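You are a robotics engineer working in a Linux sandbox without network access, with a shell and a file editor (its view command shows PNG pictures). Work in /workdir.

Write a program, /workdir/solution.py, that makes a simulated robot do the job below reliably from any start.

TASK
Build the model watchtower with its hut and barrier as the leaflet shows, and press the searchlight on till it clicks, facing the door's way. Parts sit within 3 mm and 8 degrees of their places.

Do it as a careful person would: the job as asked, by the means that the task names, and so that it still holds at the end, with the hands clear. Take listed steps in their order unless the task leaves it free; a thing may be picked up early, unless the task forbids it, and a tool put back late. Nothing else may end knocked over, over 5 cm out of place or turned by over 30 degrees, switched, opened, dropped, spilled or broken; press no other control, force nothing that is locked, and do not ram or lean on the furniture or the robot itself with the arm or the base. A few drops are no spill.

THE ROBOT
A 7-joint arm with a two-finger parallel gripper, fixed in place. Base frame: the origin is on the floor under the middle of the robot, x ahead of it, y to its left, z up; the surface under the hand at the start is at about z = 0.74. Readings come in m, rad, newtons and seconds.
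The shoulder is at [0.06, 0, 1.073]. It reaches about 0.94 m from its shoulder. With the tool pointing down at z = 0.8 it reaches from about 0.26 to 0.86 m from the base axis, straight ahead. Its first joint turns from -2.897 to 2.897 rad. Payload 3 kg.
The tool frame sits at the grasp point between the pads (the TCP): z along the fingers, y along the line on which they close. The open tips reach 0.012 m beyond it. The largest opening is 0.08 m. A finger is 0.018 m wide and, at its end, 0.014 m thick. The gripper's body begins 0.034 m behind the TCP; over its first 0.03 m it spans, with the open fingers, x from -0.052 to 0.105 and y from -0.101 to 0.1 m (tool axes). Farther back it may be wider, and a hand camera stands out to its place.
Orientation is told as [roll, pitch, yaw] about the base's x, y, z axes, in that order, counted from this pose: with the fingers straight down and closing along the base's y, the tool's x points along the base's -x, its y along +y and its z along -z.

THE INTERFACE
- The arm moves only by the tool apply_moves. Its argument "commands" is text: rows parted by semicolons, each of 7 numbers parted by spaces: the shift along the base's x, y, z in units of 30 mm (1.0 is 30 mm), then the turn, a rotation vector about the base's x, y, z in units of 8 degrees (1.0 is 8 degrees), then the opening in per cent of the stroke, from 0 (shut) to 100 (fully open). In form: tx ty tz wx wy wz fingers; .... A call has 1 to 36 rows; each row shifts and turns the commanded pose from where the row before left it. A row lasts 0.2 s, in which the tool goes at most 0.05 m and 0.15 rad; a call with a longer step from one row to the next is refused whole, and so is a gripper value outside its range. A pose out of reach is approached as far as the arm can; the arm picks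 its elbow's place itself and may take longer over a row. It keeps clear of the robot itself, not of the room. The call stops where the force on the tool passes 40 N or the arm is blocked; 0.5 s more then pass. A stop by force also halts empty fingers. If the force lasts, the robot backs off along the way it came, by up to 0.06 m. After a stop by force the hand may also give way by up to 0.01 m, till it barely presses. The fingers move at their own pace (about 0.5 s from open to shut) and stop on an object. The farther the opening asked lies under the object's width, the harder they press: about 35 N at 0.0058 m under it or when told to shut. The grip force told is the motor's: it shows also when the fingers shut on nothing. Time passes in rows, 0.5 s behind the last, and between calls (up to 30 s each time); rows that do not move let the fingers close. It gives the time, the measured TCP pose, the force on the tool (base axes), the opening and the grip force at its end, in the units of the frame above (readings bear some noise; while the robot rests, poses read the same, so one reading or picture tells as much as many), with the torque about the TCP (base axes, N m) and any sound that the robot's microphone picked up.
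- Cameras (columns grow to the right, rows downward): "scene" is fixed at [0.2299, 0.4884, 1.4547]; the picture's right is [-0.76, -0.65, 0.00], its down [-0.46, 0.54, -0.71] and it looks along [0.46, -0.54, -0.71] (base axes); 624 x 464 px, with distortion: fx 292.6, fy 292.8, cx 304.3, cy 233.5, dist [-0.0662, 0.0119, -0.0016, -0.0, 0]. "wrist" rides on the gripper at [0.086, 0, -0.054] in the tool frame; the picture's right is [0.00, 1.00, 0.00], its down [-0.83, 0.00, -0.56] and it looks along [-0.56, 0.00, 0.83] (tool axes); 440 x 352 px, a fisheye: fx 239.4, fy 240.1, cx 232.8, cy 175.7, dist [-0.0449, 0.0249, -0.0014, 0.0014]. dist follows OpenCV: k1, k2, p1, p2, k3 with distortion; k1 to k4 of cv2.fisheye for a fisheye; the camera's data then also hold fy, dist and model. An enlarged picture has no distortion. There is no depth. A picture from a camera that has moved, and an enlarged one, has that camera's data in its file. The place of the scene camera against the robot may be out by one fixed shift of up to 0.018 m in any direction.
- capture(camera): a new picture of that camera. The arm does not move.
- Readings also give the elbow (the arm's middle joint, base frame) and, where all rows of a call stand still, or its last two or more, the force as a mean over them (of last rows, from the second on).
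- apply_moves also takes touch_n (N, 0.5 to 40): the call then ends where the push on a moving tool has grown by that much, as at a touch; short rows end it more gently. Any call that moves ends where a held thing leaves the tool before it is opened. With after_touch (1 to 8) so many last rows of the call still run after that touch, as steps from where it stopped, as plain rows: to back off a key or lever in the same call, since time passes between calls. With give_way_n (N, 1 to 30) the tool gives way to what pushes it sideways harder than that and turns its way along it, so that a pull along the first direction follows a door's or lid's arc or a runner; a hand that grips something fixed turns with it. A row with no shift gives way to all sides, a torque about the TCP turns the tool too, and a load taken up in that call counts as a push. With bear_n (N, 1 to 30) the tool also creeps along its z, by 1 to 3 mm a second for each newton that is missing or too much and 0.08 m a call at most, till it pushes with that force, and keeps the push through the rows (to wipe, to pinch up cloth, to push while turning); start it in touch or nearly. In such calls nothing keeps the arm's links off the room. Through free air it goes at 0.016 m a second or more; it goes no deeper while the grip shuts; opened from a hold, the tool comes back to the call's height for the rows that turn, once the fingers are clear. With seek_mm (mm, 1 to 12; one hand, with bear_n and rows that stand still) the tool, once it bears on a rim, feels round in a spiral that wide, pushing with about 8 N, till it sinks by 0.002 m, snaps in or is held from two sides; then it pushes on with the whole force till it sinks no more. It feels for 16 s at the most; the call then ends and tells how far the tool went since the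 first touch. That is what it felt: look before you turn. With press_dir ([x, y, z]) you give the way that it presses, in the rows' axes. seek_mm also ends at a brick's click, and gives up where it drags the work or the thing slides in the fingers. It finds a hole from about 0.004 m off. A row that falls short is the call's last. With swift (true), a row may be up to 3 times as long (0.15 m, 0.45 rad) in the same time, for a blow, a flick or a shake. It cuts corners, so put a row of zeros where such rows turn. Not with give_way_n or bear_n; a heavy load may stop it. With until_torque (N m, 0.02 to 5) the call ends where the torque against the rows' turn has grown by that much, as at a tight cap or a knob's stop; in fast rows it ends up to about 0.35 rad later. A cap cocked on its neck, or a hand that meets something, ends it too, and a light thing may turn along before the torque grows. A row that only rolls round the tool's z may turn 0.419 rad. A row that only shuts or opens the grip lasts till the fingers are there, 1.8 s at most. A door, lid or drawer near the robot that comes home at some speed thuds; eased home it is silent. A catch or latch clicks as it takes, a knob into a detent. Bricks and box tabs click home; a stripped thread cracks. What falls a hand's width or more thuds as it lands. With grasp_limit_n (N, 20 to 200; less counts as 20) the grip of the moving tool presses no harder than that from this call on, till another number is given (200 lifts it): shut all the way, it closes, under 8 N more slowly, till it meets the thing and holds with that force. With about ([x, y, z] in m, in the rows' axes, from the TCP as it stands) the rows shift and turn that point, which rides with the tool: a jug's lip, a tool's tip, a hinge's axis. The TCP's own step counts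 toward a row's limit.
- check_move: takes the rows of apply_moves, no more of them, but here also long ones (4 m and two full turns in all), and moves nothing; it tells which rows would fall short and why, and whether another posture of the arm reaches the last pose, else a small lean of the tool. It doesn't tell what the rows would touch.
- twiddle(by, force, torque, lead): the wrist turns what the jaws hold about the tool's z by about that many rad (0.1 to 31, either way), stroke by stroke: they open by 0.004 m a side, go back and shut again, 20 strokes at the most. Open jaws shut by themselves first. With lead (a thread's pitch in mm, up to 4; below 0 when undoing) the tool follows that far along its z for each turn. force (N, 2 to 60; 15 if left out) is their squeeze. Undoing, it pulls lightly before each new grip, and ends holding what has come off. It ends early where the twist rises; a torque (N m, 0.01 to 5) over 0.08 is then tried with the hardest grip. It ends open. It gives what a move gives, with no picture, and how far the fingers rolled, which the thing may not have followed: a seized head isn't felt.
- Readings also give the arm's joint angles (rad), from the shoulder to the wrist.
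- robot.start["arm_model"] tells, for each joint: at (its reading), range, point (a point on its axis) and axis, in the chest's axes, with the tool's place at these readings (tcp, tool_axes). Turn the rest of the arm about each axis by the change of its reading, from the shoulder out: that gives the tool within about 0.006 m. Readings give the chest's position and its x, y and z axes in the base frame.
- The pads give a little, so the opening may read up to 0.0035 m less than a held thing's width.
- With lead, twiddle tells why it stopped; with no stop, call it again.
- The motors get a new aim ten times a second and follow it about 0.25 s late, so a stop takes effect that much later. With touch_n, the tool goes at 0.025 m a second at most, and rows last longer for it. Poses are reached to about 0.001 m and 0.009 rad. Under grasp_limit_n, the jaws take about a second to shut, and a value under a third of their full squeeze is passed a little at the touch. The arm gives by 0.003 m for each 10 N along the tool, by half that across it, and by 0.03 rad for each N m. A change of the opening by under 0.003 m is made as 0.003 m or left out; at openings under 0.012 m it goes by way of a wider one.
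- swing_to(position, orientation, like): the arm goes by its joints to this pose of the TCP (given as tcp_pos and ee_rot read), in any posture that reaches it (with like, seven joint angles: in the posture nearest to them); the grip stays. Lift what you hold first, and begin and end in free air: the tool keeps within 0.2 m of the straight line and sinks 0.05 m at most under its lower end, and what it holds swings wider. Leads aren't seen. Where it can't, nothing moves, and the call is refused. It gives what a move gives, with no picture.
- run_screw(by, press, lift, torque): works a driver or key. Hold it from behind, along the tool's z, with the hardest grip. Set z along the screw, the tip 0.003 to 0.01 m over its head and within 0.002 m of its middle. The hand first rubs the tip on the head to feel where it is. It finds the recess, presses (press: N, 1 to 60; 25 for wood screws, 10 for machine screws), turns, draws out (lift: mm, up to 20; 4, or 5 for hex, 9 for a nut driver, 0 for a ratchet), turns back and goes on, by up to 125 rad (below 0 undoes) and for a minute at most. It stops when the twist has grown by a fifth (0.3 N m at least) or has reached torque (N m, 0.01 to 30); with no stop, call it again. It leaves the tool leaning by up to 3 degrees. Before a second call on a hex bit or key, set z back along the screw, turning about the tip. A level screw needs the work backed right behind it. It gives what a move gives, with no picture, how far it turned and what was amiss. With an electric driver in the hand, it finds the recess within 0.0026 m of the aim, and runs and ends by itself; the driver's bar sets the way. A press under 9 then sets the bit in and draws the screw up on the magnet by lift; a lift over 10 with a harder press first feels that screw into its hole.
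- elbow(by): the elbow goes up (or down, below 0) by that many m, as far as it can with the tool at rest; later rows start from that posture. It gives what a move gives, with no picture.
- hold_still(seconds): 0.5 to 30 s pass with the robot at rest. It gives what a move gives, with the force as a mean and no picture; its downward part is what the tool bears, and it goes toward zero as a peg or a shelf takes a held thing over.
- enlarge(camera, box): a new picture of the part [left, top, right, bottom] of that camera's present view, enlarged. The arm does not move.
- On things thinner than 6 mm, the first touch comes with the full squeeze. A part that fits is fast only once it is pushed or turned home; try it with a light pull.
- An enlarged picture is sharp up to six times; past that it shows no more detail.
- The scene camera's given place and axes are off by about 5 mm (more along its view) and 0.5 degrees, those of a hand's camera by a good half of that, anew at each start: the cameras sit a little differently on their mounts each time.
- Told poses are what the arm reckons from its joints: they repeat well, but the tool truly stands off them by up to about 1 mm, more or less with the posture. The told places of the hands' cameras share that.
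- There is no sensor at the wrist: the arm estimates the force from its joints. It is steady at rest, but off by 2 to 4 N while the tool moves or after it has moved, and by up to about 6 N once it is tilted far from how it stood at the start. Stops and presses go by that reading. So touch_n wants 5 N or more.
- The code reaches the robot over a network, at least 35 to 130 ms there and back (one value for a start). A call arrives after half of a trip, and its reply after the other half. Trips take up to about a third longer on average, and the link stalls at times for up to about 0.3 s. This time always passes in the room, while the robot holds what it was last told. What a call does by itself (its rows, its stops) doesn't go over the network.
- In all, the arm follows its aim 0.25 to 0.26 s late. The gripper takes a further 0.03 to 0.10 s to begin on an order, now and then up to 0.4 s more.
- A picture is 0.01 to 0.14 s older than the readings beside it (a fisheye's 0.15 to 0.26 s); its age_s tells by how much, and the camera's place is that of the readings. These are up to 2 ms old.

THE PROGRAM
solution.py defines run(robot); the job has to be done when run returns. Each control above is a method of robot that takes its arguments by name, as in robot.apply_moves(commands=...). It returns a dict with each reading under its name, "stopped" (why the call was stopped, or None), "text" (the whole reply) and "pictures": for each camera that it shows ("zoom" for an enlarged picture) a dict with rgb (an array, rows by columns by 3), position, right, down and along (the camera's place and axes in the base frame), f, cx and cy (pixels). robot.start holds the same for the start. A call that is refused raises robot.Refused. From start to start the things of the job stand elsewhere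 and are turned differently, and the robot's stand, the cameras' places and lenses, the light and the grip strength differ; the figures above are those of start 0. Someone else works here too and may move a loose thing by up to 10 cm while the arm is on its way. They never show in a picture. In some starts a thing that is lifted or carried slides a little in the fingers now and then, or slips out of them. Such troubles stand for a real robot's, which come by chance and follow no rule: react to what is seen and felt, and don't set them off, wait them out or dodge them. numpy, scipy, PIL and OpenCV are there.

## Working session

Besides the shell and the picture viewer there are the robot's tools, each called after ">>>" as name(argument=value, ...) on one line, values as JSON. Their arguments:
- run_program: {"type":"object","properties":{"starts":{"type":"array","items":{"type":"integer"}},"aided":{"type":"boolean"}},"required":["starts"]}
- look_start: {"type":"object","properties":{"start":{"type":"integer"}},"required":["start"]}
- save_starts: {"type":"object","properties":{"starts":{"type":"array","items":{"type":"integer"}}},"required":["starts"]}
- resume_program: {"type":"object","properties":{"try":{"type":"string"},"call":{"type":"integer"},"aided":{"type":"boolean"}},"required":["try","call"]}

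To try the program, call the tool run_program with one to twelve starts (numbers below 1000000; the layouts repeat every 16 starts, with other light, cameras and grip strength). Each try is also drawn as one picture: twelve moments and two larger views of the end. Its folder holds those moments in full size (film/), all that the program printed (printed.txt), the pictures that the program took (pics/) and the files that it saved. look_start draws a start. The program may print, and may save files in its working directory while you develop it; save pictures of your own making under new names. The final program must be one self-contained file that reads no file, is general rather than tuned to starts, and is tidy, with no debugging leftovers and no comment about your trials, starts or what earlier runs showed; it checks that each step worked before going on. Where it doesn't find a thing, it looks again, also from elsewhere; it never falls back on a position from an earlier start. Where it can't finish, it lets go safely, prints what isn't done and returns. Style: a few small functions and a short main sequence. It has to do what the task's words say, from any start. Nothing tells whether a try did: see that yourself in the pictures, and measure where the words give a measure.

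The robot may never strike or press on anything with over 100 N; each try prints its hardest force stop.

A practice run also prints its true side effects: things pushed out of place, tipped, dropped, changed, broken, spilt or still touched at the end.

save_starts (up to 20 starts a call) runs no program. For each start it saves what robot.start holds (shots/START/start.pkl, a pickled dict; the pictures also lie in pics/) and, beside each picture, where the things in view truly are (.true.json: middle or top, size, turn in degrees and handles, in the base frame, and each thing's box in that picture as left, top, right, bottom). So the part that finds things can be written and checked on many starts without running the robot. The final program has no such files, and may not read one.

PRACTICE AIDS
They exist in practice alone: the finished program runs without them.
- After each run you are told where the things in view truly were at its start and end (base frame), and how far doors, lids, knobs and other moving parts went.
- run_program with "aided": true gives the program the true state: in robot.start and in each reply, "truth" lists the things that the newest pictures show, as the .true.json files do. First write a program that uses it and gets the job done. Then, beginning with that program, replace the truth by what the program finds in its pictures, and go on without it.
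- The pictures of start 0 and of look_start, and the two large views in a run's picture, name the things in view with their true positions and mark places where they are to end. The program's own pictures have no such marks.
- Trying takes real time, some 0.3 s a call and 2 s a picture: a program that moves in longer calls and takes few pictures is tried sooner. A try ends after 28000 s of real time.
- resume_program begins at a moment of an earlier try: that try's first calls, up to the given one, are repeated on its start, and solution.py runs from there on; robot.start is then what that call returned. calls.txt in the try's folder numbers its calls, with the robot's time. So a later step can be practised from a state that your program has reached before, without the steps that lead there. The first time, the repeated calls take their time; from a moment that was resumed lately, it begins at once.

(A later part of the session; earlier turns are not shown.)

```bash
cd /workdir && cat src/5_*.py src/6_*.py
```

```text
# ---------------------------------------------------------------- the bench: where things are, and ways round them

FOLD = np.array([0, -1, 0, 0.6, 0, 0, 0])


def cloud_of(poses, without=None):
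    """Points on things, each with the extra room to be left round it."""
    extra = {LEAFLET: 8 * MM, WALLS: 10 * MM, SCENE_CAMERA: 20 * MM}
    return np.vstack([np.c_[carry(pose, part.shape.cloud), np.full(len(part.shape.cloud), extra.get(part, 0))]
                      for part, pose in poses.items() if part is not without])


def off_robot(tool):
    """The level distance from the tool to the robot's column or, if they are nearer, the posts behind that."""
    x, y = tool[:2, 3]
    return min(np.hypot(x, y), np.hypot(x + 0.25, abs(y) - 0.3))


class Bench:
    """What is known of the scene, with moves and looks that respect it."""

    def __init__(self, robot):
        self.arm = Arm(robot)
        self.poses = {SCENE_CAMERA: frame(robot.start["pictures"]["scene"]["position"])}
        self.built, self.lost = [BASE], {}
        self.held, self.grasp, self.span = None, None, 0
        self.mount = np.eye(4)
        self.surveys = 0
        self.failures = collections.Counter()

    @property
    def floor(self):
        """The height above which nothing unseen can stand."""
        return TABLE + (0.075 if LEAFLET in self.poses else 0.28)

    @property
    def obstacles(self):
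        """The poses of things to keep clear of. Till it is found, a part that got lost may sit askew on its seat."""
        model = {part: self.poses[part] for part in self.built if part in self.poses}
        for part in STEPS:
            if self.surveys and part not in self.poses and part is not self.held and part.under in model:
                model[part] = raised(model[part.under] @ part.seat, part.peg_height)
        return self.poses | model

    def on_table(self, places, margin=0):
        """Which places lie on the table before the leaflet, this far or more from its edges."""
        x, y, _ = carry(inverse(self.poses[LEAFLET]), places).T
        return (np.abs(x) < 0.55 - margin) & (np.abs(y + 0.2) < 0.37 - margin)

    def tiles(self, place):
        """Places to look down on so as to see all of the table, the nearest to the given one first."""
        tiles = carry(self.poses[LEAFLET], [(x, y, 0.01) for x in (-0.3, 0, 0.3) for y in (-0.34, -0.08)])
        return sorted(tiles, key=lambda tile: np.linalg.norm(tile - place))

    def middle(self, part):
        return carry(self.poses[part], part.shape.middle)

    def seat(self, part):
        return self.poses[part.under] @ part.seat

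    def lose(self, part, place):
        """Notes that a part must be looked for anew, beginning at this place."""
        self.poses.pop(part, None)
        self.lost[part] = place

    def load(self, tool):
        return [(self.held.shape, tool @ inverse(self.grasp))] if self.held else []

    def lowest(self, tool):
        return min(carry(pose, shape.corners)[:, 2].min() for shape, pose in hand(tool, STROKE) + self.load(tool))

    def slack(self, bodies, cloud, joints=None, fingers=1):
        """Room (m) left round (shape, pose) bodies and, given its joints, the arm, beyond what they need.

        Spare room round the fingers is multiplied by the given factor.
        """
        least = 0.05
        for shape, pose in bodies:
            lowest = carry(pose, shape.corners)[:, 2].min()
            near = cloud[cloud[:, 2] > lowest - 0.05]
            near = near[np.sum((near[:, :3] - carry(pose, shape.middle)) ** 2, axis=1) < (shape.radius + 0.05) ** 2]
            gaps = -shape.depth(carry(inverse(pose), near[:, :3])) - near[:, 3] if len(near) else [1]
            room = min(np.min(gaps), lowest - TABLE) - (4 * MM if shape is PALM else 1.5 * MM)
            least = min(least, room * (fingers if shape is FINGER and room > 0 else 1))
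        if joints is not None:
            balls = self.arm.link_balls(joints)
            high = cloud[cloud[:, 2] > balls[:, 2].min() - 0.13]
            if len(high):
                least = min(least, (cdist(balls, high[:, :3]) - high[:, 3]).min() - 0.068)
        return least

    def rooms_between(self, first, last, cloud):
        """The room round the arm, the hand and its load along the joints' straight line, and the poses on it."""
        line = np.linspace(first, last, int(np.abs(last - first).max() / 0.04) + 2)
        tools, opening = self.arm.chain(line)[2], max(self.arm.width, self.arm.opening)
        return [self.slack(hand(tool, opening) + self.load(tool), cloud, q) for tool, q in zip(tools, line)], tools

    def lifted(self, tool, height, inward):
        """The tool raised till all of the hand is above a height, and drawn toward the robot by a share of that."""
        rise = max(0, height - self.lowest(tool))
        return frame((*(-inward * rise * unit(tool[:2, 3])), rise)) @ tool

    def crossing_clear(self, stations, cloud):
        for first, last in zip(stations, stations[1:]):
            rooms, tools = self.rooms_between(first, last, cloud)
            if min(rooms) < 0.012 or min(map(self.lowest, tools)) < self.floor - 0.012 or min(map(off_robot, tools)) < 0.22:
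                return False
        return True

    def way_to(self, goal, posture):
        return self.way_between([self.arm.tool, goal], [self.arm.joints, posture])

    def way_between(self, poses, ends):
        """Poses over two tool poses, as low as leaves the way clear, and joint angles between; or None."""
        cloud = cloud_of(self.obstacles)
        for fold, height, inward in itertools.product((0, 0.35, 0.7), np.arange(self.floor, 1.2, 0.045), (0, 0.6)):
            tools = [self.lifted(tool, height, inward) for tool in poses]
            stations, ease = self.arm.solve(tools, ends)
            if fold:
                stations = np.insert(stations, 1, (stations + fold * FOLD).clip(*(self.arm.limits + [0.1, -0.1]).T), axis=0)
            if ease.min() > -0.5 and self.crossing_clear(stations, cloud):
                legs = [self.rooms_between(low, high, cloud)[0] for low, high in zip(ends, stations[[0, -1]])]
                if all(min(leg) > min(leg[0] - MM, 0) for leg in legs):
                    return tools, stations
        return None

    def travel(self, goal, posture, way=None):
        """Up, across by the joints, and down to the goal."""
        way = way or self.way_to(goal, posture)
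        if way is None:
            raise Trouble("there is no clear way for the arm")
        (above_start, above_goal), stations = way
        if apart(self.arm.tool, above_start)[0] > MM:
            self.move([above_start])
        if np.abs(self.arm.joints - stations[0]).max() > 0.3:
            (above_start, above_goal), stations = self.way_to(goal, posture) or way
            self.move([above_start])
        stages = np.vstack([np.linspace(first, last, int(np.abs(last - first).max() / 1.2) + 2)[1:]
                            for first, last in zip(stations, stations[1:])])
        for pose, joints in zip([*self.arm.chain(stages)[2][:-1], above_goal], stages):
            self.check(self.arm.swing(pose, joints))
        if apart(above_goal, goal)[0] > MM:
            self.mind_forearm(goal)
            self.move([goal])

    def mind_forearm(self, goal):
        """The arm picks its elbow's place itself; makes sure that it can go on to the goal as it leans now."""
        if self.slack([], cloud_of(self.obstacles), self.arm.solve([goal], self.arm.joints)[0][0]) < -4 * MM:
            raise FellShort("the forearm would touch something")

    def move(self, poses, **options):
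        self.check(self.arm.follow(poses, **options))

    def check(self, stopped=None):
        if self.held and self.arm.width < self.span - 6 * MM:
            part, self.held = self.held, None
            self.lose(part, self.arm.tool[:3, 3])
            raise Trouble(f"the {part.name} left the fingers")
        if stopped:
            raise (FellShort if stopped is SHORT else Trouble)(f"the arm stopped: {stopped}")

    def screens(self, eye, point, radius):
        """The known things that may stand between an eye and the ball about a point."""
        return [(part.shape, pose) for part, pose in self.poses.items()
                if np.linalg.norm(np.cross(self.middle(part) - eye, unit(point - eye))) < part.shape.radius + 1.5 * radius]

    def snap(self, point, radius):
        """A view of the ball about a point from where the hand is."""
        tool = self.arm.tool
        screens = hand(tool, self.arm.width) + self.load(tool) + self.screens((tool @ CAMERA)[:3, 3], point, radius)
        return View(self.arm.picture(point, radius), self.mount, screens)

    def viewpoints(self, point, side, distance, slant, target):
        """Reachable, clear tool poses and postures that see the point, the ones nearest to the wish first."""
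        lead = 6 * DEG
        sight = carry(CAMERA, [0, -np.sin(lead), np.cos(lead)]) - CAMERA[:3, 3]
        wishes = sorted(itertools.product(np.arange(-180, 180, 20), (0, -12, 12, -24, 24), (1, 1.25, 1.6)),
                        key=lambda wish: abs(wish[0]) / 30 + abs(wish[1]) / 15 + 4 * (wish[2] - 1))
        tools = []
        for turn, more, farther in wishes:
            tool = spin(side + turn * DEG) @ frame(turn=(0, 34 * DEG - lead - slant - more * DEG, 0)) @ DOWN
            tools.append(frame(point - carry(tool, CAMERA[:3, 3] + sight * distance * farther)) @ tool)
        cloud, (joints, ease) = cloud_of(self.obstacles), self.arm.postures(tools, twists=[0])
        probes = point + 12 * MM * np.vstack([np.eye(3), -np.eye(3)[:2]])
        for tool, posture in itertools.compress(zip(tools, joints), ease > 0.05):
            eye = (tool @ CAMERA)[:3, 3]
            hidden = any(part.shape.hides(carry(inverse(pose), probes), carry(inverse(pose), eye)).any()
                         for part, pose in self.poses.items() if target not in (part, ANYTHING))
            roomy = self.lowest(tool) > self.floor and off_robot(tool) > 0.32
            if roomy and not hidden and self.slack(hand(tool, STROKE), cloud, posture) > 0.015:
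                yield tool, posture

    def look(self, point, radius, side=None, distance=0.28, slant=40 * DEG, target=None):
        """Goes to see the point, looking toward the bearing side if it can; gives a list of one view or none."""
        side = bearing(point) if side is None else side
        for tool, posture in itertools.islice(self.viewpoints(point, side, distance, slant, target), 5):
            way = self.way_to(tool, posture)
            if way:
                with contextlib.suppress(FellShort):
                    self.travel(tool, posture, way)
                    return [self.snap(point, radius)]
        return []


# ---------------------------------------------------------------- choosing grasps

Grasps = collections.namedtuple("Grasps", "tools spans costs families")
Carry = collections.namedtuple("Carry", "grasp span family goal taking leaving postures final dragged", defaults=[False] * 2)
PAD = np.array([(x, 0, z) for x in np.linspace(-8, 8, 9) for z in np.linspace(-7, 11, 10)]) * MM
HAND_CORNERS = np.vstack([carry(pose, shape.corners) for shape, pose in hand(np.eye(4), 0.05)])
BACK, LIFT = 0.06, 0.04


def backed(tool, distance=BACK):
    return tool @ frame((0, 0, -distance))


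@functools.cache
def grasps_of(part):
    """Tool poses in the part's axes whose pads sit well; those of a family differ only by a shift."""
    found, families = [], itertools.count()
    for axis, (low, high), rectangles in part.grips:
        faces = np.array(rectangles) * MM
        least, most = faces[..., 0].min(0), faces[..., 1].max(0)
        step = np.clip((most - least).min() / 12, 1.5 * MM, 4 * MM)
        places = np.array([(least[0] / 2 + most[0] / 2 + across * step, height) for across in range(-7, 8)
                           for height in np.arange(least[1] - 6 * MM, most[1] + 10 * MM, step)])
        for sign, tilt in itertools.product((0, np.pi), np.arange(-180, 180, 10) * DEG):
            facing, family = spin((axis - 1) * np.pi / 2 + sign) @ frame(turn=(0, tilt, 0)) @ DOWN, next(families)
            pads = (places[:, None] + np.delete(carry(facing, PAD), axis, axis=1))[:, :, None]
            shares = ((pads >= faces[..., 0]) & (pads <= faces[..., 1])).all(3).any(2).mean(1)
            for place, share in zip(places, shares / shares.max()):
                cost = 3 * (1 - share) ** 2 + 100 * abs(place[0]) + 15 * abs(place[1] - 0.7 * most[1])
                if share > 0.3 and cost < 3:
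                    tool = facing.copy()
                    tool[:3, 3] = np.insert(place, axis, (low + high) / 2 * MM)
                    found.append((tool, (high - low) * MM, cost, family))
    return Grasps(*map(np.array, zip(*sorted(found, key=lambda grasp: grasp[2]))))


class Site:
    """A pose of a part, and what it costs to take it or leave it there with each of the wanted grasps."""

    def __init__(self, bench, part, pose, others, wanted=True):
        self.bench, self.pose, self.grasps = bench, pose, grasps_of(part)
        self.cloud = np.vstack([others, np.pad(carry(pose, part.shape.cloud), ((0, 0), (0, 1)))])
        self.tools = pose @ self.grasps.tools
        self.strain, self.joints = np.full(len(self.tools), np.inf), np.zeros((len(self.tools), 7))
        self.tried = {}
        ups = self.tools[:, 2]
        usable = wanted & ((ups[:, :3] @ HAND_CORNERS.T).min(1) + ups[:, 3] > TABLE + 1.6 * MM) & (ups[:, 2] < 0.01)
        if usable.any():
            numbers, firsts, family = np.unique(self.grasps.families[usable], return_index=True, return_inverse=True)
            tools = self.tools[usable][firsts]
            joints, ease = bench.arm.postures(tools)
            for near in (backed(tools), raised(tools, LIFT)):
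                ease = np.minimum(ease, bench.arm.solve(near, joints)[1] + 0.1)
            strain = 1.5 * np.arccos(-tools[:, 2, 2].clip(-1, 1)) ** 2 + 8 * np.maximum(0, 0.25 - ease) + 0.5 * np.abs(joints[:, 2])
            strain += [bench.failures[part, number] for number in numbers]
            self.strain[usable], self.joints[usable] = np.where(ease > 0.02, strain, np.inf)[family], joints[family]

    def room(self, index, opening):
        """The least room at a grasp and on the ways to it and from it."""
        tool = self.tools[index]
        room = self.bench.slack(hand(tool, opening), self.cloud, self.joints[index], fingers=4)
        for near in (backed(tool, BACK / 3), backed(tool, BACK * 2 / 3), backed(tool), raised(tool, LIFT / 2)):
            if room > 0:
                room = min(room, self.bench.slack(hand(near, opening), self.cloud, fingers=4))
        return room

    def squeeze(self, index):
        """The cost of cramped room at a grasp, and the opening to use. Near grasps that must fail too are struck off."""
        if index not in self.tried:
            self.tried[index] = np.inf, 0
            for more, cost in ((6 * MM, 2), (10 * MM, 0.5), (16 * MM, 0)):
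                opening = self.grasps.spans[index] + more
                room = self.room(index, opening)
                if room <= 0:
                    break
                self.tried[index] = min(self.tried[index], (cost + 3 * max(0, 1 - room / (10 * MM)), opening))
            if self.tried[index][0] == np.inf:
                near = np.linalg.norm(self.tools[:, :3, 3] - self.tools[index, :3, 3], axis=1) <= -room
                self.strain[near & (self.grasps.families == self.grasps.families[index])] = np.inf
        return self.tried[index]


def best_carry(source, targets, thrift=0.5):
    """A cheap grasp that serves both at the source and at one of the targets, or None."""
    grasps = source.grasps
    costs = np.array([grasps.costs + source.strain + target.strain
                      + 0.1 * np.abs(source.joints - target.joints).max(1) for target in targets])
    least, best = np.inf, None
    for number, index in zip(*np.unravel_index(np.argsort(costs, axis=None), costs.shape)):
        cost, target = costs[number, index], targets[number]
        if cost == np.inf or best and cost >= least - thrift:
            break
        if source.strain[index] + target.strain[index] < np.inf and cost + target.squeeze(index)[0] < least:
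            (here, taking), (there, leaving) = source.squeeze(index), target.squeeze(index)
            if cost + here + there < least:
                least = cost + here + there
                best = Carry(grasps.tools[index], grasps.spans[index], grasps.families[index], target.pose,
                             taking, leaving, (source.joints[index], target.joints[index]))
    return best


def passable_carry(bench, part, source, targets):
    """The best carry for which the arm, with the part in its fingers, has a clear way; or None."""
    laden = copy.copy(bench)
    laden.held, laden.poses = part, {other: pose for other, pose in bench.poses.items() if other is not part}
    while plan := best_carry(source, targets):
        laden.grasp = plan.grasp
        tools = [raised(source.pose @ plan.grasp, LIFT), backed(raised(plan.goal, 0.01) @ plan.grasp)]
        if laden.way_between(tools, bench.arm.solve(tools, plan.postures)[0]):
            return plan
        for target in targets:
            target.strain[source.grasps.families == plan.family] = np.inf
    return None


def usable(site):
    return best_carry(site, [site], np.inf) is not None


def poses_at_step(bench, part):
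    """Where things will be when it is this part's turn."""
    poses = bench.obstacles
    for earlier in STEPS[:STEPS.index(part)]:
        if earlier not in bench.built:
            poses[earlier] = poses[earlier.under] @ earlier.seat
    return poses


def free_places(bench, part):
    """Bare places on the table, handy for the arm, as fresh views show them."""
    things = cloud_of({other: pose for other, pose in bench.poses.items() if other not in (part, WALLS, SCENE_CAMERA)})
    grid = np.array([(x, y, -0.01) for x in np.arange(-0.2, 0.21, 0.02) for y in np.arange(-0.2, 0.21, 0.02)])
    for tile in sorted(bench.tiles(bench.middle(BASE)), key=lambda tile: abs(np.hypot(*tile[:2]) - 0.55))[:4]:
        for view in bench.look(tile, 0.22, distance=0.4, slant=18 * DEG, target=ANYTHING):
            edges, places = unrest(view)[1], tile + grid
            bare = np.all([plain_share(view, edges, places, radius)[0] > 0.95 for radius in (0.01, 0.03, 0.05)], axis=0)
            places = places[bare & bench.on_table(places, 0.11)]
            rooms = cdist(places[:, :2], things[::5, :2]).min(1, initial=1)
            merits = np.minimum(rooms, 0.14) - 0.6 * np.abs(np.hypot(*places[:, :2].T) - 0.58)
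            for _ in range(3):
                if len(places) and merits.max() > -1:
                    place = places[merits.argmax()]
                    merits[np.linalg.norm(places - place, axis=1) < 0.08] = -1
                    yield place


def stopover(bench, part, source, seats, later):
    """A carry to a free place from which the part can go to its seat, or at least lies more nearly upright."""
    now, upright = cloud_of(bench.obstacles, part), source.pose[2, 2]
    takeable, seatable = source.strain < np.inf, np.any([seat.strain < np.inf for seat in seats], axis=0)
    rests = sorted((same for rest in part.rests for same in part.alike(rest)[:4 if rest[2, 2] < 0.99 else 1]),
                   key=lambda rest: -rest[2, 2])
    places = []
    for place in free_places(bench, part):
        places.append(place)
        for rest, turn in itertools.product(rests, np.arange(0, 360, 30) * DEG):
            pose = frame(place) @ spin(bearing(place) + turn) @ rest
            if rest[2, 2] > upright - 0.2 and best_carry(Site(bench, part, pose, later, seatable), seats, np.inf):
                plan = passable_carry(bench, part, source, [Site(bench, part, pose, now, takeable)])
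                if plan:
                    return plan
    for rest, place in itertools.product(rests, places):
        if rest[2, 2] > upright - 0.2:
            turned = [frame(place) @ spin(turn) @ rest for turn in np.arange(0, 360, 60) * DEG]
            plan = passable_carry(bench, part, source, [Site(bench, part, pose, now, takeable) for pose in turned])
            if plan:
                return plan
    return None


def pinches(part, pose):
    """Tool poses that lean out from the robot and close on two flanks of a part, squarely or not; and the widths."""
    points, normals = carry(pose, part.shape.spots), part.shape.normals @ pose[:3, :3].T
    middle, found = carry(pose, part.shape.middle), []
    for turn, tilt, roll, short, height in itertools.product(range(-60, 61, 10), (20, 30, 40, 50), (0, np.pi),
                                                             (0, 8, 16, 24), (12, 15, 19, 24, 30, 38, 46)):
        leaning = spin(bearing(middle) + turn * DEG) @ frame((-short * MM, 0, 0), (0, -tilt * DEG, 0))
        tool = frame((*middle[:2], TABLE + height * MM)) @ leaning @ spin(roll) @ DOWN
        x, y, z = carry(inverse(tool), points).T
        between = (np.abs(x) < 9 * MM) & (np.abs(z - 2 * MM) < 9 * MM)
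        hold = min(np.maximum(0, sign * normals[between] @ tool[:3, 1] - 0.8).sum() for sign in (1, -1))
        if hold > 0.3:
            found.append((hold, tool @ frame((0, (y[between].min() + y[between].max()) / 2, 0)), np.ptp(y[between])))
    return [(tool, width) for _, tool, width in sorted(found, key=lambda pinch: -pinch[0])]


def dragging(bench, part):
    """A way to pinch a far part that no true grasp reaches and to drag it a little toward the robot, or None."""
    pose, cloud, others = bench.poses[part], cloud_of(bench.obstacles), cloud_of(bench.obstacles, part)
    found = pinches(part, pose) if np.hypot(*pose[:2, 3]) > 0.7 else []
    joints, ease = bench.arm.postures([tool for tool, _ in found]) if found else ([], np.zeros(0))
    for number in np.flatnonzero(ease > 0.02):
        (tool, width), posture, family = found[number], joints[number], -1 - number
        opening = min(width + 14 * MM, STROKE)
        rooms = (bench.slack(hand(backed(tool, way), opening), cloud, posture) for way in np.linspace(0, BACK, 4))
        if bench.failures[part, family] or any(room < 0 for room in rooms):
            continue
        for turn in (0, 30, -30, 60, -60):
            shifts = [frame(carry(spin(bearing(pose[:, 3]) + turn * DEG), (-way, 0, 0))) for way in (0.02, 0.04, 0.06)]
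            ends = bench.arm.solve([shift @ tool for shift in shifts], posture)[0]
            moved = [hand(shift @ tool, opening) + [(part.shape, raised(shift @ pose, 4 * MM))] for shift in shifts]
            if all(bench.slack(bodies, others, end) > 0 for bodies, end in zip(moved, ends)):
                return Carry(inverse(pose) @ tool, width, family, shifts[-1] @ pose, opening, opening,
                             (posture, ends[-1]), dragged=True)
    return None


def next_carry(bench, part):
    """The next carry of a part: to its seat if it is its turn and one grasp serves, else to a stopover or nearer."""
    poses = poses_at_step(bench, part)
    later, source = cloud_of(poses, part), Site(bench, part, bench.poses[part], cloud_of(bench.obstacles, part))
    fit_to_press = part is not LAMP or grasps_of(part).tools[:, 2, 2] < -np.cos(25 * DEG)
    seats = [Site(bench, part, pose, later, fit_to_press) for pose in part.alike(poses[part.under] @ part.seat)]
    due = all(earlier in bench.built for earlier in STEPS[:STEPS.index(part)])
    direct = due and passable_carry(bench, part, source, seats)
    if direct:
        return direct._replace(final=True)
    return stopover(bench, part, source, seats, later) if usable(source) else dragging(bench, part)


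def shut_in(bench, part):
    """Whether the model, once built up to this part's step, would keep the arm from the part."""
    return not usable(Site(bench, part, bench.poses[part], cloud_of(poses_at_step(bench, part), part)))
```

```bash
cd /workdir && cat src/7_*.py src/8_*.py
```

```text
# ---------------------------------------------------------------- finding things

SURE = 0.58


def lawns(view):
    """Places in a view that may be the base's grass, the largest first."""
    pixels = np.dstack(np.meshgrid(*map(np.arange, view.size)))
    _, redness, yellowness = np.moveaxis(tints(view, pixels), -1, 0)
    grass = ((yellowness > 0.25) & (redness < 0.02)).astype(np.uint8)
    grass = cv2.morphologyEx(grass, cv2.MORPH_CLOSE, np.ones((7, 7)))
    _, _, sizes, middles = cv2.connectedComponentsWithStats(grass)
    places = view.on_level(middles, TABLE + 0.022)
    areas = sizes[:, cv2.CC_STAT_AREA] / np.array([view.scale(place) for place in places]) ** 2
    return [places[i] for i in np.argsort(-areas) if 0.002 < areas[i] < 0.05 and 0.3 < np.hypot(*places[i, :2]) < 1]


def overviews(bench):
    """The scene camera's view, then wrist views from high up all along the table."""
    height, width = bench.arm.robot.start["pictures"]["scene"]["rgb"].shape[:2]
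    yield View(bench.arm.robot.enlarge(camera="scene", box=[0, 0, width, height])["pictures"]["zoom"])
    for turn in (0, 35, -35, 70, -70):
        place = carry(spin(bearing(bench.arm.rest_tool[:, 3]) + turn * DEG), (0.62, 0, TABLE))
        yield from bench.look(place, 0.3, distance=0.45, slant=25 * DEG)


def find_base(bench):
    for view in overviews(bench):
        for place in lawns(view)[:3]:
            for near in bench.look(place, 0.18, distance=0.42, slant=25 * DEG):
                found = searched(BASE.shape, stances(BASE, BASE.rests[:1], 3 * DEG), near, place, 0.08, 4 * MM, 4)
                found = [fitted(BASE.shape, fitted(BASE.shape, pose, [near], FREE), [near], FREE) for pose in found]
                for pose in sorted(found, key=lambda pose: -match(BASE.shape, pose, [near])):
                    grass, road = (tint_of(BASE.shape, pose, [near], colour)[2] for colour in ("green", "grey"))
                    if match(BASE.shape, pose, [near]) > SURE and grass - road > 0.15:
                        bench.poses[BASE] = levelled(raised(pose, TABLE - pose[2, 3]))
                        return
    raise Trouble("the base is not to be seen")


def find_leaflet(bench):
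    """The leaflet stands behind the parts; it tells where the table and the walls are."""
    for turn in (0, -20, 20, -40, 40):
        side = bearing(bench.middle(BASE)) + turn * DEG
        place = carry(spin(side), (0.92, 0, TABLE + 0.13))
        facings = [spin(side + angle * DEG) @ frame((0, -0.07, TABLE)) for angle in range(-150, -29, 2)]
        for radius in (0.35, 0.12):
            for view in bench.look(place, 0.45, side, 0.6, 60 * DEG, ANYTHING):
                found = searched(LEAFLET.shape, facings, view, place, radius, 8 * MM, 4)
                pose = max((fitted(LEAFLET.shape, pose, [view], reaches=5 * REACHES) for pose in found),
                           key=lambda pose: evidence(LEAFLET.shape, pose, [view], 3 * MM))
                place = carry(pose, LEAFLET.shape.middle)
                confirmed, total = edge_support(LEAFLET.shape, pose, [view], 3 * MM)
                if confirmed > max(0.68 * total, 0.9):
                    bench.poses[LEAFLET] = bench.poses[WALLS] = pose
                    return
    raise Trouble("the leaflet is not to be seen")


def calibrate(bench):
    """Looks at the base from all sides to learn how the wrist camera sits on the hand."""
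    place = bench.middle(BASE)
    views = [view for side, slant, distance in ((-100, 45, 0.26), (-45, 55, 0.28), (0, 35, 0.22), (50, 50, 0.26),
                                                (110, 40, 0.24), (170, 35, 0.26))
             for view in bench.look(place, 0.11, bearing(place) + side * DEG, distance, slant * DEG, BASE)]
    bench.mount, bench.poses[BASE] = mount_error(BASE.shape, bench.poses[BASE], views)


def door_of(part, pose, views):
    """The quarter turns of the pose that the door's colour in the views leaves possible."""
    turns = [pose @ spin(quarter * np.pi / 2) for quarter in range(4)]
    redness = np.array([tint_of(part.shape, turn, views, "red")[1] for turn in turns])
    return [turns[np.nanargmax(redness)]] if (redness > 0.3).any() else list(itertools.compress(turns, np.isnan(redness)))


def on_foot(pose):
    """Whether a part in this pose stands upright on the table."""
    return pose[2, 2] > 0.999 and pose[2, 3] < TABLE + 4 * MM


def grounded(part, pose):
    """The pose at the height of the table, if the part seems to lie on that."""
    gap = carry(pose, part.shape.corners)[:, 2].min() - TABLE
    return raised(pose, -gap) if gap < 4 * MM else pose


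def confirm(bench, part, pose, views):
    """Looks at a part from other sides, till its pose and its door's side are sure. Notes it and tells if they are."""
    place, views = carry(pose, part.shape.middle), list(views)
    side = bearing(place - views[0].eye)
    side -= np.copysign(100 * DEG, wrapped(side - bearing(place)))
    for _ in range(4):
        views += bench.look(place, part.shape.radius + 0.02, side, target=part)
        pose = fitted(part.shape, pose, views, LOOSE if on_foot(pose) else ASKEW)
        if match(part.shape, pose, views) < SURE:
            return False
        ways = door_of(part, pose, views) if part in (HUT, DOOR) else [pose]
        if len(ways) < 2:
            bench.poses.update({part: grounded(part, way) for way in ways})
            return bool(ways)
        side = min((bearing(way[:, 1]) for way in ways), key=lambda toward: abs(wrapped(toward - bearing(place))))
    return False


def inspect(bench, spot):
    """Finds out which loose part lies at a spot, if any."""
    loose = [part for part in STEPS if part not in bench.built]
    for turn, slant in ((-45, 38), (45, 25)):
        for view in bench.look(spot, 0.08, bearing(spot) + turn * DEG, slant=slant * DEG):
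            sightings = []
            for part in loose:
                rests = part.rests if part is LAMP or bench.surveys and part not in bench.poses else part.rests[:1]
                found = searched(part.shape, stances(part, rests, 6 * DEG), view, spot, 0.05, keep=1 + len(rests))
                sightings += [(part, fitted(part.shape, pose, [view])) for pose in found]
            for part, pose in sorted(sightings, key=lambda s: -evidence(s[0].shape, s[1], [view]))[:3]:
                known = part in bench.poses and apart(pose, bench.poses[part])[0] < 8 * MM
                if not known and evidence(part.shape, pose, [view]) > 0.02 and confirm(bench, part, pose, [view]):
                    return


def explained(bench, eye, spot):
    """Whether a known loose part lies on the ray from the eye through a spot."""
    beyond = spot + 0.05 * unit(spot - eye)
    return any(part.shape.hides(carry(inverse(pose), [beyond]), carry(inverse(pose), eye), 8 * MM)[0]
               for part, pose in bench.poses.items() if part in STEPS and part not in bench.built)


def spots_about(bench, place, turn):
    """Eyes and the spots they see where a part may lie, first about a place and then all over; doubtful ones last."""
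    later = []
    for tile in [np.r_[place[:2], TABLE + 0.01], *bench.tiles(place)]:
        for view in bench.look(tile, 0.22, bearing(tile) + turn, 0.4, 18 * DEG + abs(turn) / 8, ANYTHING):
            likely, doubtful = ([(view.eye, spot) for spot in spots if bench.on_table(spot)] for spots in lone_corners(view))
            later += doubtful
            yield from likely
    yield from sorted(later, key=lambda seen: np.linalg.norm(seen[1] - place))[:12]


def survey(bench, place, turn):
    """Searches the table from a place outward, with views turned so far, till all parts are known."""
    tried = []
    for eye, spot in spots_about(bench, place, turn):
        if all(np.linalg.norm(spot - other) > 0.02 for other in tried) and not explained(bench, eye, spot):
            tried.append(spot)
            inspect(bench, spot)
            if all(part in bench.poses for part in STEPS):
                break
    bench.surveys += 1


def near_model(bench, place):
    return (np.abs(carry(inverse(bench.poses[BASE]), place)[:2]) < [0.125, 0.105]).all()


def search_model(bench, part, turn):
    """Looks for a lost part askew on its own seat, and then on the base's top."""
    sites = [(bench.seat(part), part.rests[:1], 0.02)] if part.under in bench.built else []
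    sites.append((raised(bench.poses[BASE], 22 * MM - part.peg_height), part.rests, 0.1))
    for site, rests, radius in sites:
        place = raised(site, part.peg_height)[:3, 3]
        for view in bench.look(place, radius + 0.04, bearing(place) + turn, 0.3, 35 * DEG, ANYTHING):
            lying = [raised(stance, place[2] - TABLE) for stance in stances(part, rests, 8 * DEG)]
            found = [fitted(part.shape, pose, [view], ASKEW, reaches=np.r_[2 * REACHES[:4], REACHES])
                     for pose in searched(part.shape, lying, view, place, radius, 3 * MM, 8)]
            pose = max(found, key=lambda pose: evidence(part.shape, pose, [view]))
            note("seen", part, pose, pose, [view])
            if evidence(part.shape, pose, [view]) > 0.02 and confirm(bench, part, pose, [view]):
                return


def find_lost(bench):
    """Looks for the parts whose poses are not known, on the table and on the model, from one side after another."""
    for turn in np.array([0, 80, -80]) * DEG:
        if bench.lost:
            survey(bench, next(iter(bench.lost.values())), turn)
        for part, place in bench.lost.items():
            if part not in bench.poses and near_model(bench, place):
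                search_model(bench, part, turn)
        bench.lost = {part: place for part, place in bench.lost.items() if part not in bench.poses}


def astray(bench, part):
    """Whether looks, from where the hand is and then from the road's side, show that a part is not where it is noted."""
    pose, place, radius = bench.poses[part], bench.middle(part), part.shape.radius + 0.025
    views = [bench.snap(place, radius)]
    for turn in (0, 70, -70, None):
        seen = fitted(part.shape, pose, views, FREE)
        note("after", part, pose, seen, views)
        gap, twist = apart(seen, pose)
        if evidence(part.shape, seen, views) > 0.02 and gap < 4 * MM and twist < 5 * DEG:
            return False
        if turn is not None:
            views += bench.look(place, radius, bearing(bench.poses[BASE][:, 1]) + turn * DEG, 0.22, 50 * DEG, part)
    return len(views) > 1 and edge_support(part.shape, pose, views)[1] > 0.15


def review(bench):
    """Finds the base anew and checks the topmost parts on it; those off their seats count as lost."""
    place = bench.middle(BASE)
    views = bench.look(place + (0, 0, 0.04), 0.2, bearing(bench.poses[BASE][:, 1]), 0.42, 40 * DEG, ANYTHING)
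    if views:
        seen = relocated(BASE.shape, bench.poses[BASE], views, 0.11, turns=np.arange(-30, 31, 3) * DEG)
        note("seen", BASE, bench.poses[BASE], seen, views)
        if match(BASE.shape, seen, views) > SURE and apart(seen, bench.poses[BASE])[0] > 4 * MM:
            bench.poses[BASE] = levelled(raised(seen, TABLE - seen[2, 3]))
            for part in bench.built[1:]:
                bench.poses[part] = bench.seat(part)
    for part in bench.built[:0:-1]:
        if all(other.under is not part for other in bench.built) and astray(bench, part):
            bench.built.remove(part)
            bench.lose(part, bench.middle(part))


# ---------------------------------------------------------------- taking and putting

IN_HAND = np.array([5 * MM, 1.5 * MM, 5 * MM, 1 * DEG, 8 * DEG, 1 * DEG])
STANDING = np.array([4 * MM, 4 * MM, 1.5 * MM, 0.3 * DEG, 0.3 * DEG, 4 * DEG])
FEELERS = np.array([(0, 0), (1.5, 0), (-1.5, 0), (0, 1.5), (0, -1.5), (3, 0), (-3, 0)]) * MM


def note(*words):
    pass


def approach(bench, tool, posture):
    """Travels to stand back from a tool pose, in the posture meant for it."""
    bench.travel(backed(tool), bench.arm.solve([backed(tool)], posture)[0][0])
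    bench.mind_forearm(tool)


def let_go(bench, opening):
    """Opens the fingers just enough and draws them back along their length."""
    bench.arm.set_fingers(opening)
    bench.held = None
    bench.arm.follow([backed(bench.arm.tool)], stride=0.015)
    bench.arm.set_fingers(STROKE)


def sight(bench, part, plan):
    """Looks at the part from close by; tells if it lies as the plan supposed."""
    pose = bench.poses[part]
    bench.arm.set_fingers(STROKE)
    approach(bench, pose @ plan.grasp, plan.postures[0])
    views = [bench.snap(bench.middle(part), part.shape.radius + 0.015)]
    tilting = 1 if on_foot(pose) else 8
    seen = relocated(part.shape, pose, views, 6 * MM, STANDING * [1, 1, 0.3, tilting, tilting, 1])
    note("take", part, pose, seen, views)
    if match(part.shape, seen, views) < 0.5:
        bench.lose(part, bench.middle(part))
        raise Trouble(f"the {part.name} is not where it was")
    bench.poses[part] = grounded(part, seen)
    gap, turn = apart(seen, pose)
    return gap < 4 * MM and turn < 5 * DEG


def pinch(bench, part, plan):
    """Goes in from the near look and shuts the fingers; tells if nothing was in their way."""
    arm, tool = bench.arm, bench.poses[part] @ plan.grasp
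    arm.set_fingers(plan.taking)
    stopped = arm.follow([backed(tool, BACK * 0.75), tool], stride=5 * MM, touch_n=10)
    if not stopped:
        arm.set_fingers(plan.span - 0.015)
    note("grip", part, arm.width - plan.span, arm.state)
    return not stopped


def drag(bench, part, plan):
    """Pulls the part over the table to the plan's goal, where it has to be found anew."""
    if pinch(bench, part, plan):
        bench.arm.follow([plan.goal @ plan.grasp], stride=5 * MM, touch_n=12)
    bench.lose(part, bench.arm.tool[:3, 3])
    let_go(bench, plan.taking)


def grip(bench, part, plan):
    """Takes the part in the fingers and checks its width."""
    arm = bench.arm
    if not pinch(bench, part, plan) or abs(arm.width - plan.span + MM) > 3 * MM:
        bench.lose(part, bench.middle(part))
        let_go(bench, max(plan.taking, arm.width + 6 * MM))
        raise Trouble(f"the fingers did not close on the {part.name}")
    bench.held, bench.grasp, bench.span = part, inverse(bench.poses.pop(part)) @ arm.tool, plan.span


def find_in_fingers(bench, view):
    """Learns how the held part sits in the fingers, unless it is hidden."""
    shape, tool = bench.held.shape, bench.arm.tool
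    guess = tool @ inverse(bench.grasp)
    seen = fitted(shape, guess, [view], IN_HAND, tool)
    if edge_support(shape, guess, [view])[1] > 0.06:
        if match(shape, seen, [view]) < 0.7:
            slides = [tool @ frame((x * MM, 0, z * MM), (0, turn * DEG, 0)) @ inverse(bench.grasp)
                      for x, z, turn in itertools.product((-5, 0, 5), (-5, 0, 5, 10), (-24, -12, 0, 12, 24))]
            seen = max([seen] + [fitted(shape, slid, [view], IN_HAND, tool) for slid in slides],
                       key=lambda pose: evidence(shape, pose, [view]) - 2 * apart(pose, guess)[0])
        note("held", bench.held, guess, seen, [view])
        if match(shape, seen, [view]) < 0.45:
            raise Trouble(f"the {bench.held.name} cannot be made out in the fingers")
        bench.grasp = inverse(seen) @ tool
        view.screens = [(other, seen if other is shape else pose) for other, pose in view.screens]


def line_up(bench, plan, goal, play):
    """Looks at the held part and at what it is to stand on; gives the goal as that picture shows it."""
    part = bench.held
    middle, below = carry(bench.arm.tool @ inverse(bench.grasp), part.shape.middle), carry(goal, (0, 0, -0.01))
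    view = bench.snap((middle + below) / 2, max(part.shape.radius, 0.04) + np.linalg.norm(middle - below) / 2)
    find_in_fingers(bench, view)
    if bench.slack(hand(plan.goal @ bench.grasp, plan.leaving), cloud_of(bench.poses)) < -3 * MM:
        raise Trouble(f"the {part.name} has slid too far in the fingers")
    if not plan.final:
        return goal
    link = inverse(bench.poses[part.under]) @ plan.goal
    seen = fitted(part.under.shape, goal @ inverse(link), [view], play)
    note("support", part.under, goal @ inverse(link), seen, [view])
    confirmed, total = edge_support(part.under.shape, seen, [view])
    if confirmed < 0.32 * total - 0.03:
        raise Trouble(f"the {part.under.name} is not where it was")
    return levelled(seen @ link) if confirmed > 0.1 else goal


def lower(bench, plan):
    """Brings the held part over its goal and sets it down, feeling for the peg; tells if it found that."""
    arm, part = bench.arm, bench.held
    hover = (part.peg_height if plan.final else 0) + 3 * MM
    force, entered, steps = (15, 6.5 * MM, 0.7 * FEELERS) if part is LAMP and plan.final else (10, 2.8 * MM, FEELERS)
    approach(bench, raised(plan.goal, hover) @ bench.grasp, plan.postures[1])
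    goal = line_up(bench, plan, plan.goal, STANDING)
    above = raised(goal, hover + 8 * MM) @ bench.grasp
    stopped = arm.follow([backed(above, 0.04), above, raised(above, -8 * MM)], stride=5 * MM, touch_n=12)
    bench.check()
    for step in [] if stopped else steps:
        goal = line_up(bench, plan, goal, STANDING / 3)
        along_sight = spin(bearing(goal[:3, 3] - carry(arm.tool, CAMERA[:3, 3])))
        tool = frame(carry(along_sight, (*step, 0))) @ goal @ bench.grasp
        note("aim", part, difference(arm.tool, raised(tool, hover)))
        stopped = arm.follow([raised(tool, hover - MM), raised(tool, -5 * MM)], stride=1.5 * MM, touch_n=force)
        note("down", part, stopped, difference(tool, arm.tool), arm.state)
        bench.check()
        height = arm.tool[2, 3] - tool[2, 3]
        if height < entered or not plan.final:
            return True
        bench.move([raised(arm.tool, max(hover - height, 2 * MM))])
        if height > hover - 0.5 * MM:
            break
    bench.move([raised(arm.tool, 5 * MM), backed(raised(arm.tool, 5 * MM))], stride=0.015)
    return False


def ease_off(arm):
    """Takes back what the arm has given under its push."""
    if arm.upthrust > 5:
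        arm.follow([raised(arm.tool, arm.upthrust * 0.27 * MM)], stride=3 * MM)


def push_till_click(arm):
    """Pushes down, a little harder each time, till a click is heard or the push is firm."""
    for _ in range(15):
        if arm.clicked or arm.upthrust > 31 or arm.follow([raised(arm.tool, -1.5 * MM)], stride=MM):
            break
        note("push", arm.upthrust, arm.tool[2, 3], arm.clicked)


def press(bench):
    """Presses on the searchlight, which sits on its pin, with the shut fingertips."""
    arm = bench.arm
    tops = [raised(bench.seat(LAMP), 0.05) @ spin(quarter * np.pi / 2) @ DOWN for quarter in range(4)]
    joints, ease = arm.postures(tops)
    top = tops[ease.argmax()]
    approach(bench, top, joints[ease.argmax()])
    arm.set_fingers(0)
    arm.follow([raised(top, 0.02), top], stride=3 * MM, touch_n=8)
    push_till_click(arm)
    arm.follow([backed(top)], stride=0.01)
    arm.set_fingers(STROKE)


def verify(bench, part):
    if astray(bench, part):
        bench.lose(part, bench.middle(part))
        raise Trouble(f"the {part.name} does not sit where it should")


def put(bench, plan):
    """Sets the held part down at the plan's goal and lets go."""
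    arm, part = bench.arm, bench.held
    arm.clicked = False
    if not any(lower(bench, plan) for _ in range(3)):
        raise Trouble(f"the {part.name} does not go down")
    if part is LAMP and plan.final:
        push_till_click(arm)
    ease_off(arm)
    bench.poses[part] = bench.seat(part) if plan.final else plan.goal
    let_go(bench, plan.leaving)
    if not plan.final:
        verify(bench, part)


def put_back(bench, tool, plan):
    """Sets the held part down where the tool took it or, failing that, right below the hand."""
    arm, part = bench.arm, bench.held
    try:
        approach(bench, raised(tool, 0.02), plan.postures[0])
        arm.follow([raised(tool, 0.02), raised(tool, -0.01)], stride=4 * MM, touch_n=10)
    except Trouble:
        arm.follow([raised(arm.tool, TABLE - arm.tool[2, 3])], stride=5 * MM, touch_n=8)
    bench.lose(part, arm.tool[:3, 3])
    let_go(bench, plan.taking)


def carry_out(bench, part, plan):
    """Takes the part and puts it as planned. Whatever happens, the hand ends empty."""
    grip(bench, part, plan)
    taken = bench.arm.tool
    try:
        bench.move([raised(taken, LIFT)], stride=0.02)
        put(bench, plan)
    finally:
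        if bench.held:
            put_back(bench, taken, plan)


# ---------------------------------------------------------------- the job

def seated(bench, part):
    """Whether a part is known to be on its seat; the searchlight may still stand high on its pin."""
    if part not in bench.poses or part.under not in bench.built:
        return False
    gap, turn = part.off(bench.poses[part], bench.seat(part))
    return gap < (8 if part is LAMP else 4) * MM and turn < 7 * DEG


def candidates(bench, due):
    """Parts worth carrying now: those that the model would shut in, the one that is due, and then its neighbours."""
    if due not in bench.poses:
        raise Trouble(f"the {due.name} is not to be seen")
    later = [part for part in STEPS[STEPS.index(due) + 1:] if part in bench.poses and part not in bench.built]
    yield from (part for part in later if shut_in(bench, part))
    yield due
    gaps = {part: np.linalg.norm(bench.middle(part) - bench.middle(due)) for part in later}
    yield from (part for part in sorted(later, key=gaps.get) if gaps[part] < 0.13)
    raise Trouble(f"no grasp reaches the {due.name}")


def move_one(bench, due):
    """Moves one part once, for the sake of the part that is due."""
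    for part in candidates(bench, due):
        plan = next_carry(bench, part)
        note("plan", part, plan)
        if plan:
            bench.failures[part, plan.family] += 0.5
            if sight(bench, part, plan):
                (drag if plan.dragged else carry_out)(bench, part, plan)
            return


def advance(bench):
    """Finds what is lost, moves a part if need be, and checks off the part that is due once it sits."""
    find_lost(bench)
    due = next(part for part in STEPS if part not in bench.built)
    if not seated(bench, due):
        move_one(bench, due)
    if seated(bench, due):
        bench.poses[due] = bench.seat(due)
        if due is LAMP and not bench.arm.clicked:
            press(bench)
        verify(bench, due)
        bench.built.append(due)


def build(bench):
    """Works till all parts sit, looking the model over after trouble near it and at the end."""
    for part in STEPS:
        if part not in bench.poses:
            bench.lose(part, bench.middle(BASE) - 0.16 * bench.poses[LEAFLET][:3, 1])
    doubt, idle = False, 0
    while idle < 10:
        count = len(bench.built)
        try:
            if doubt or LAMP in bench.built:
                review(bench)
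            doubt = False
            if len(bench.built) > len(STEPS):
                return
            advance(bench)
        except Trouble as trouble:
            note("TROUBLE", trouble)
            print(f"Trying anew: {trouble}.")
            doubt = all(near_model(bench, place) for place in bench.lost.values())
        idle = 0 if len(bench.built) > count else idle + 1
    raise Trouble("ten tries in a row brought no part to its seat")


def run(robot):
    bench = Bench(robot)
    try:
        find_base(bench)
        find_leaflet(bench)
        calibrate(bench)
        build(bench)
    except Trouble as trouble:
        print(f"Giving up: {trouble}.")
    undone = [part.name for part in STEPS if part not in bench.built]
    print(f"Not in place: {', '.join(undone)}." if undone else "All parts are in place.")
    if not undone and not bench.arm.clicked:
        print("The searchlight was pressed, but not heard to click.")
```

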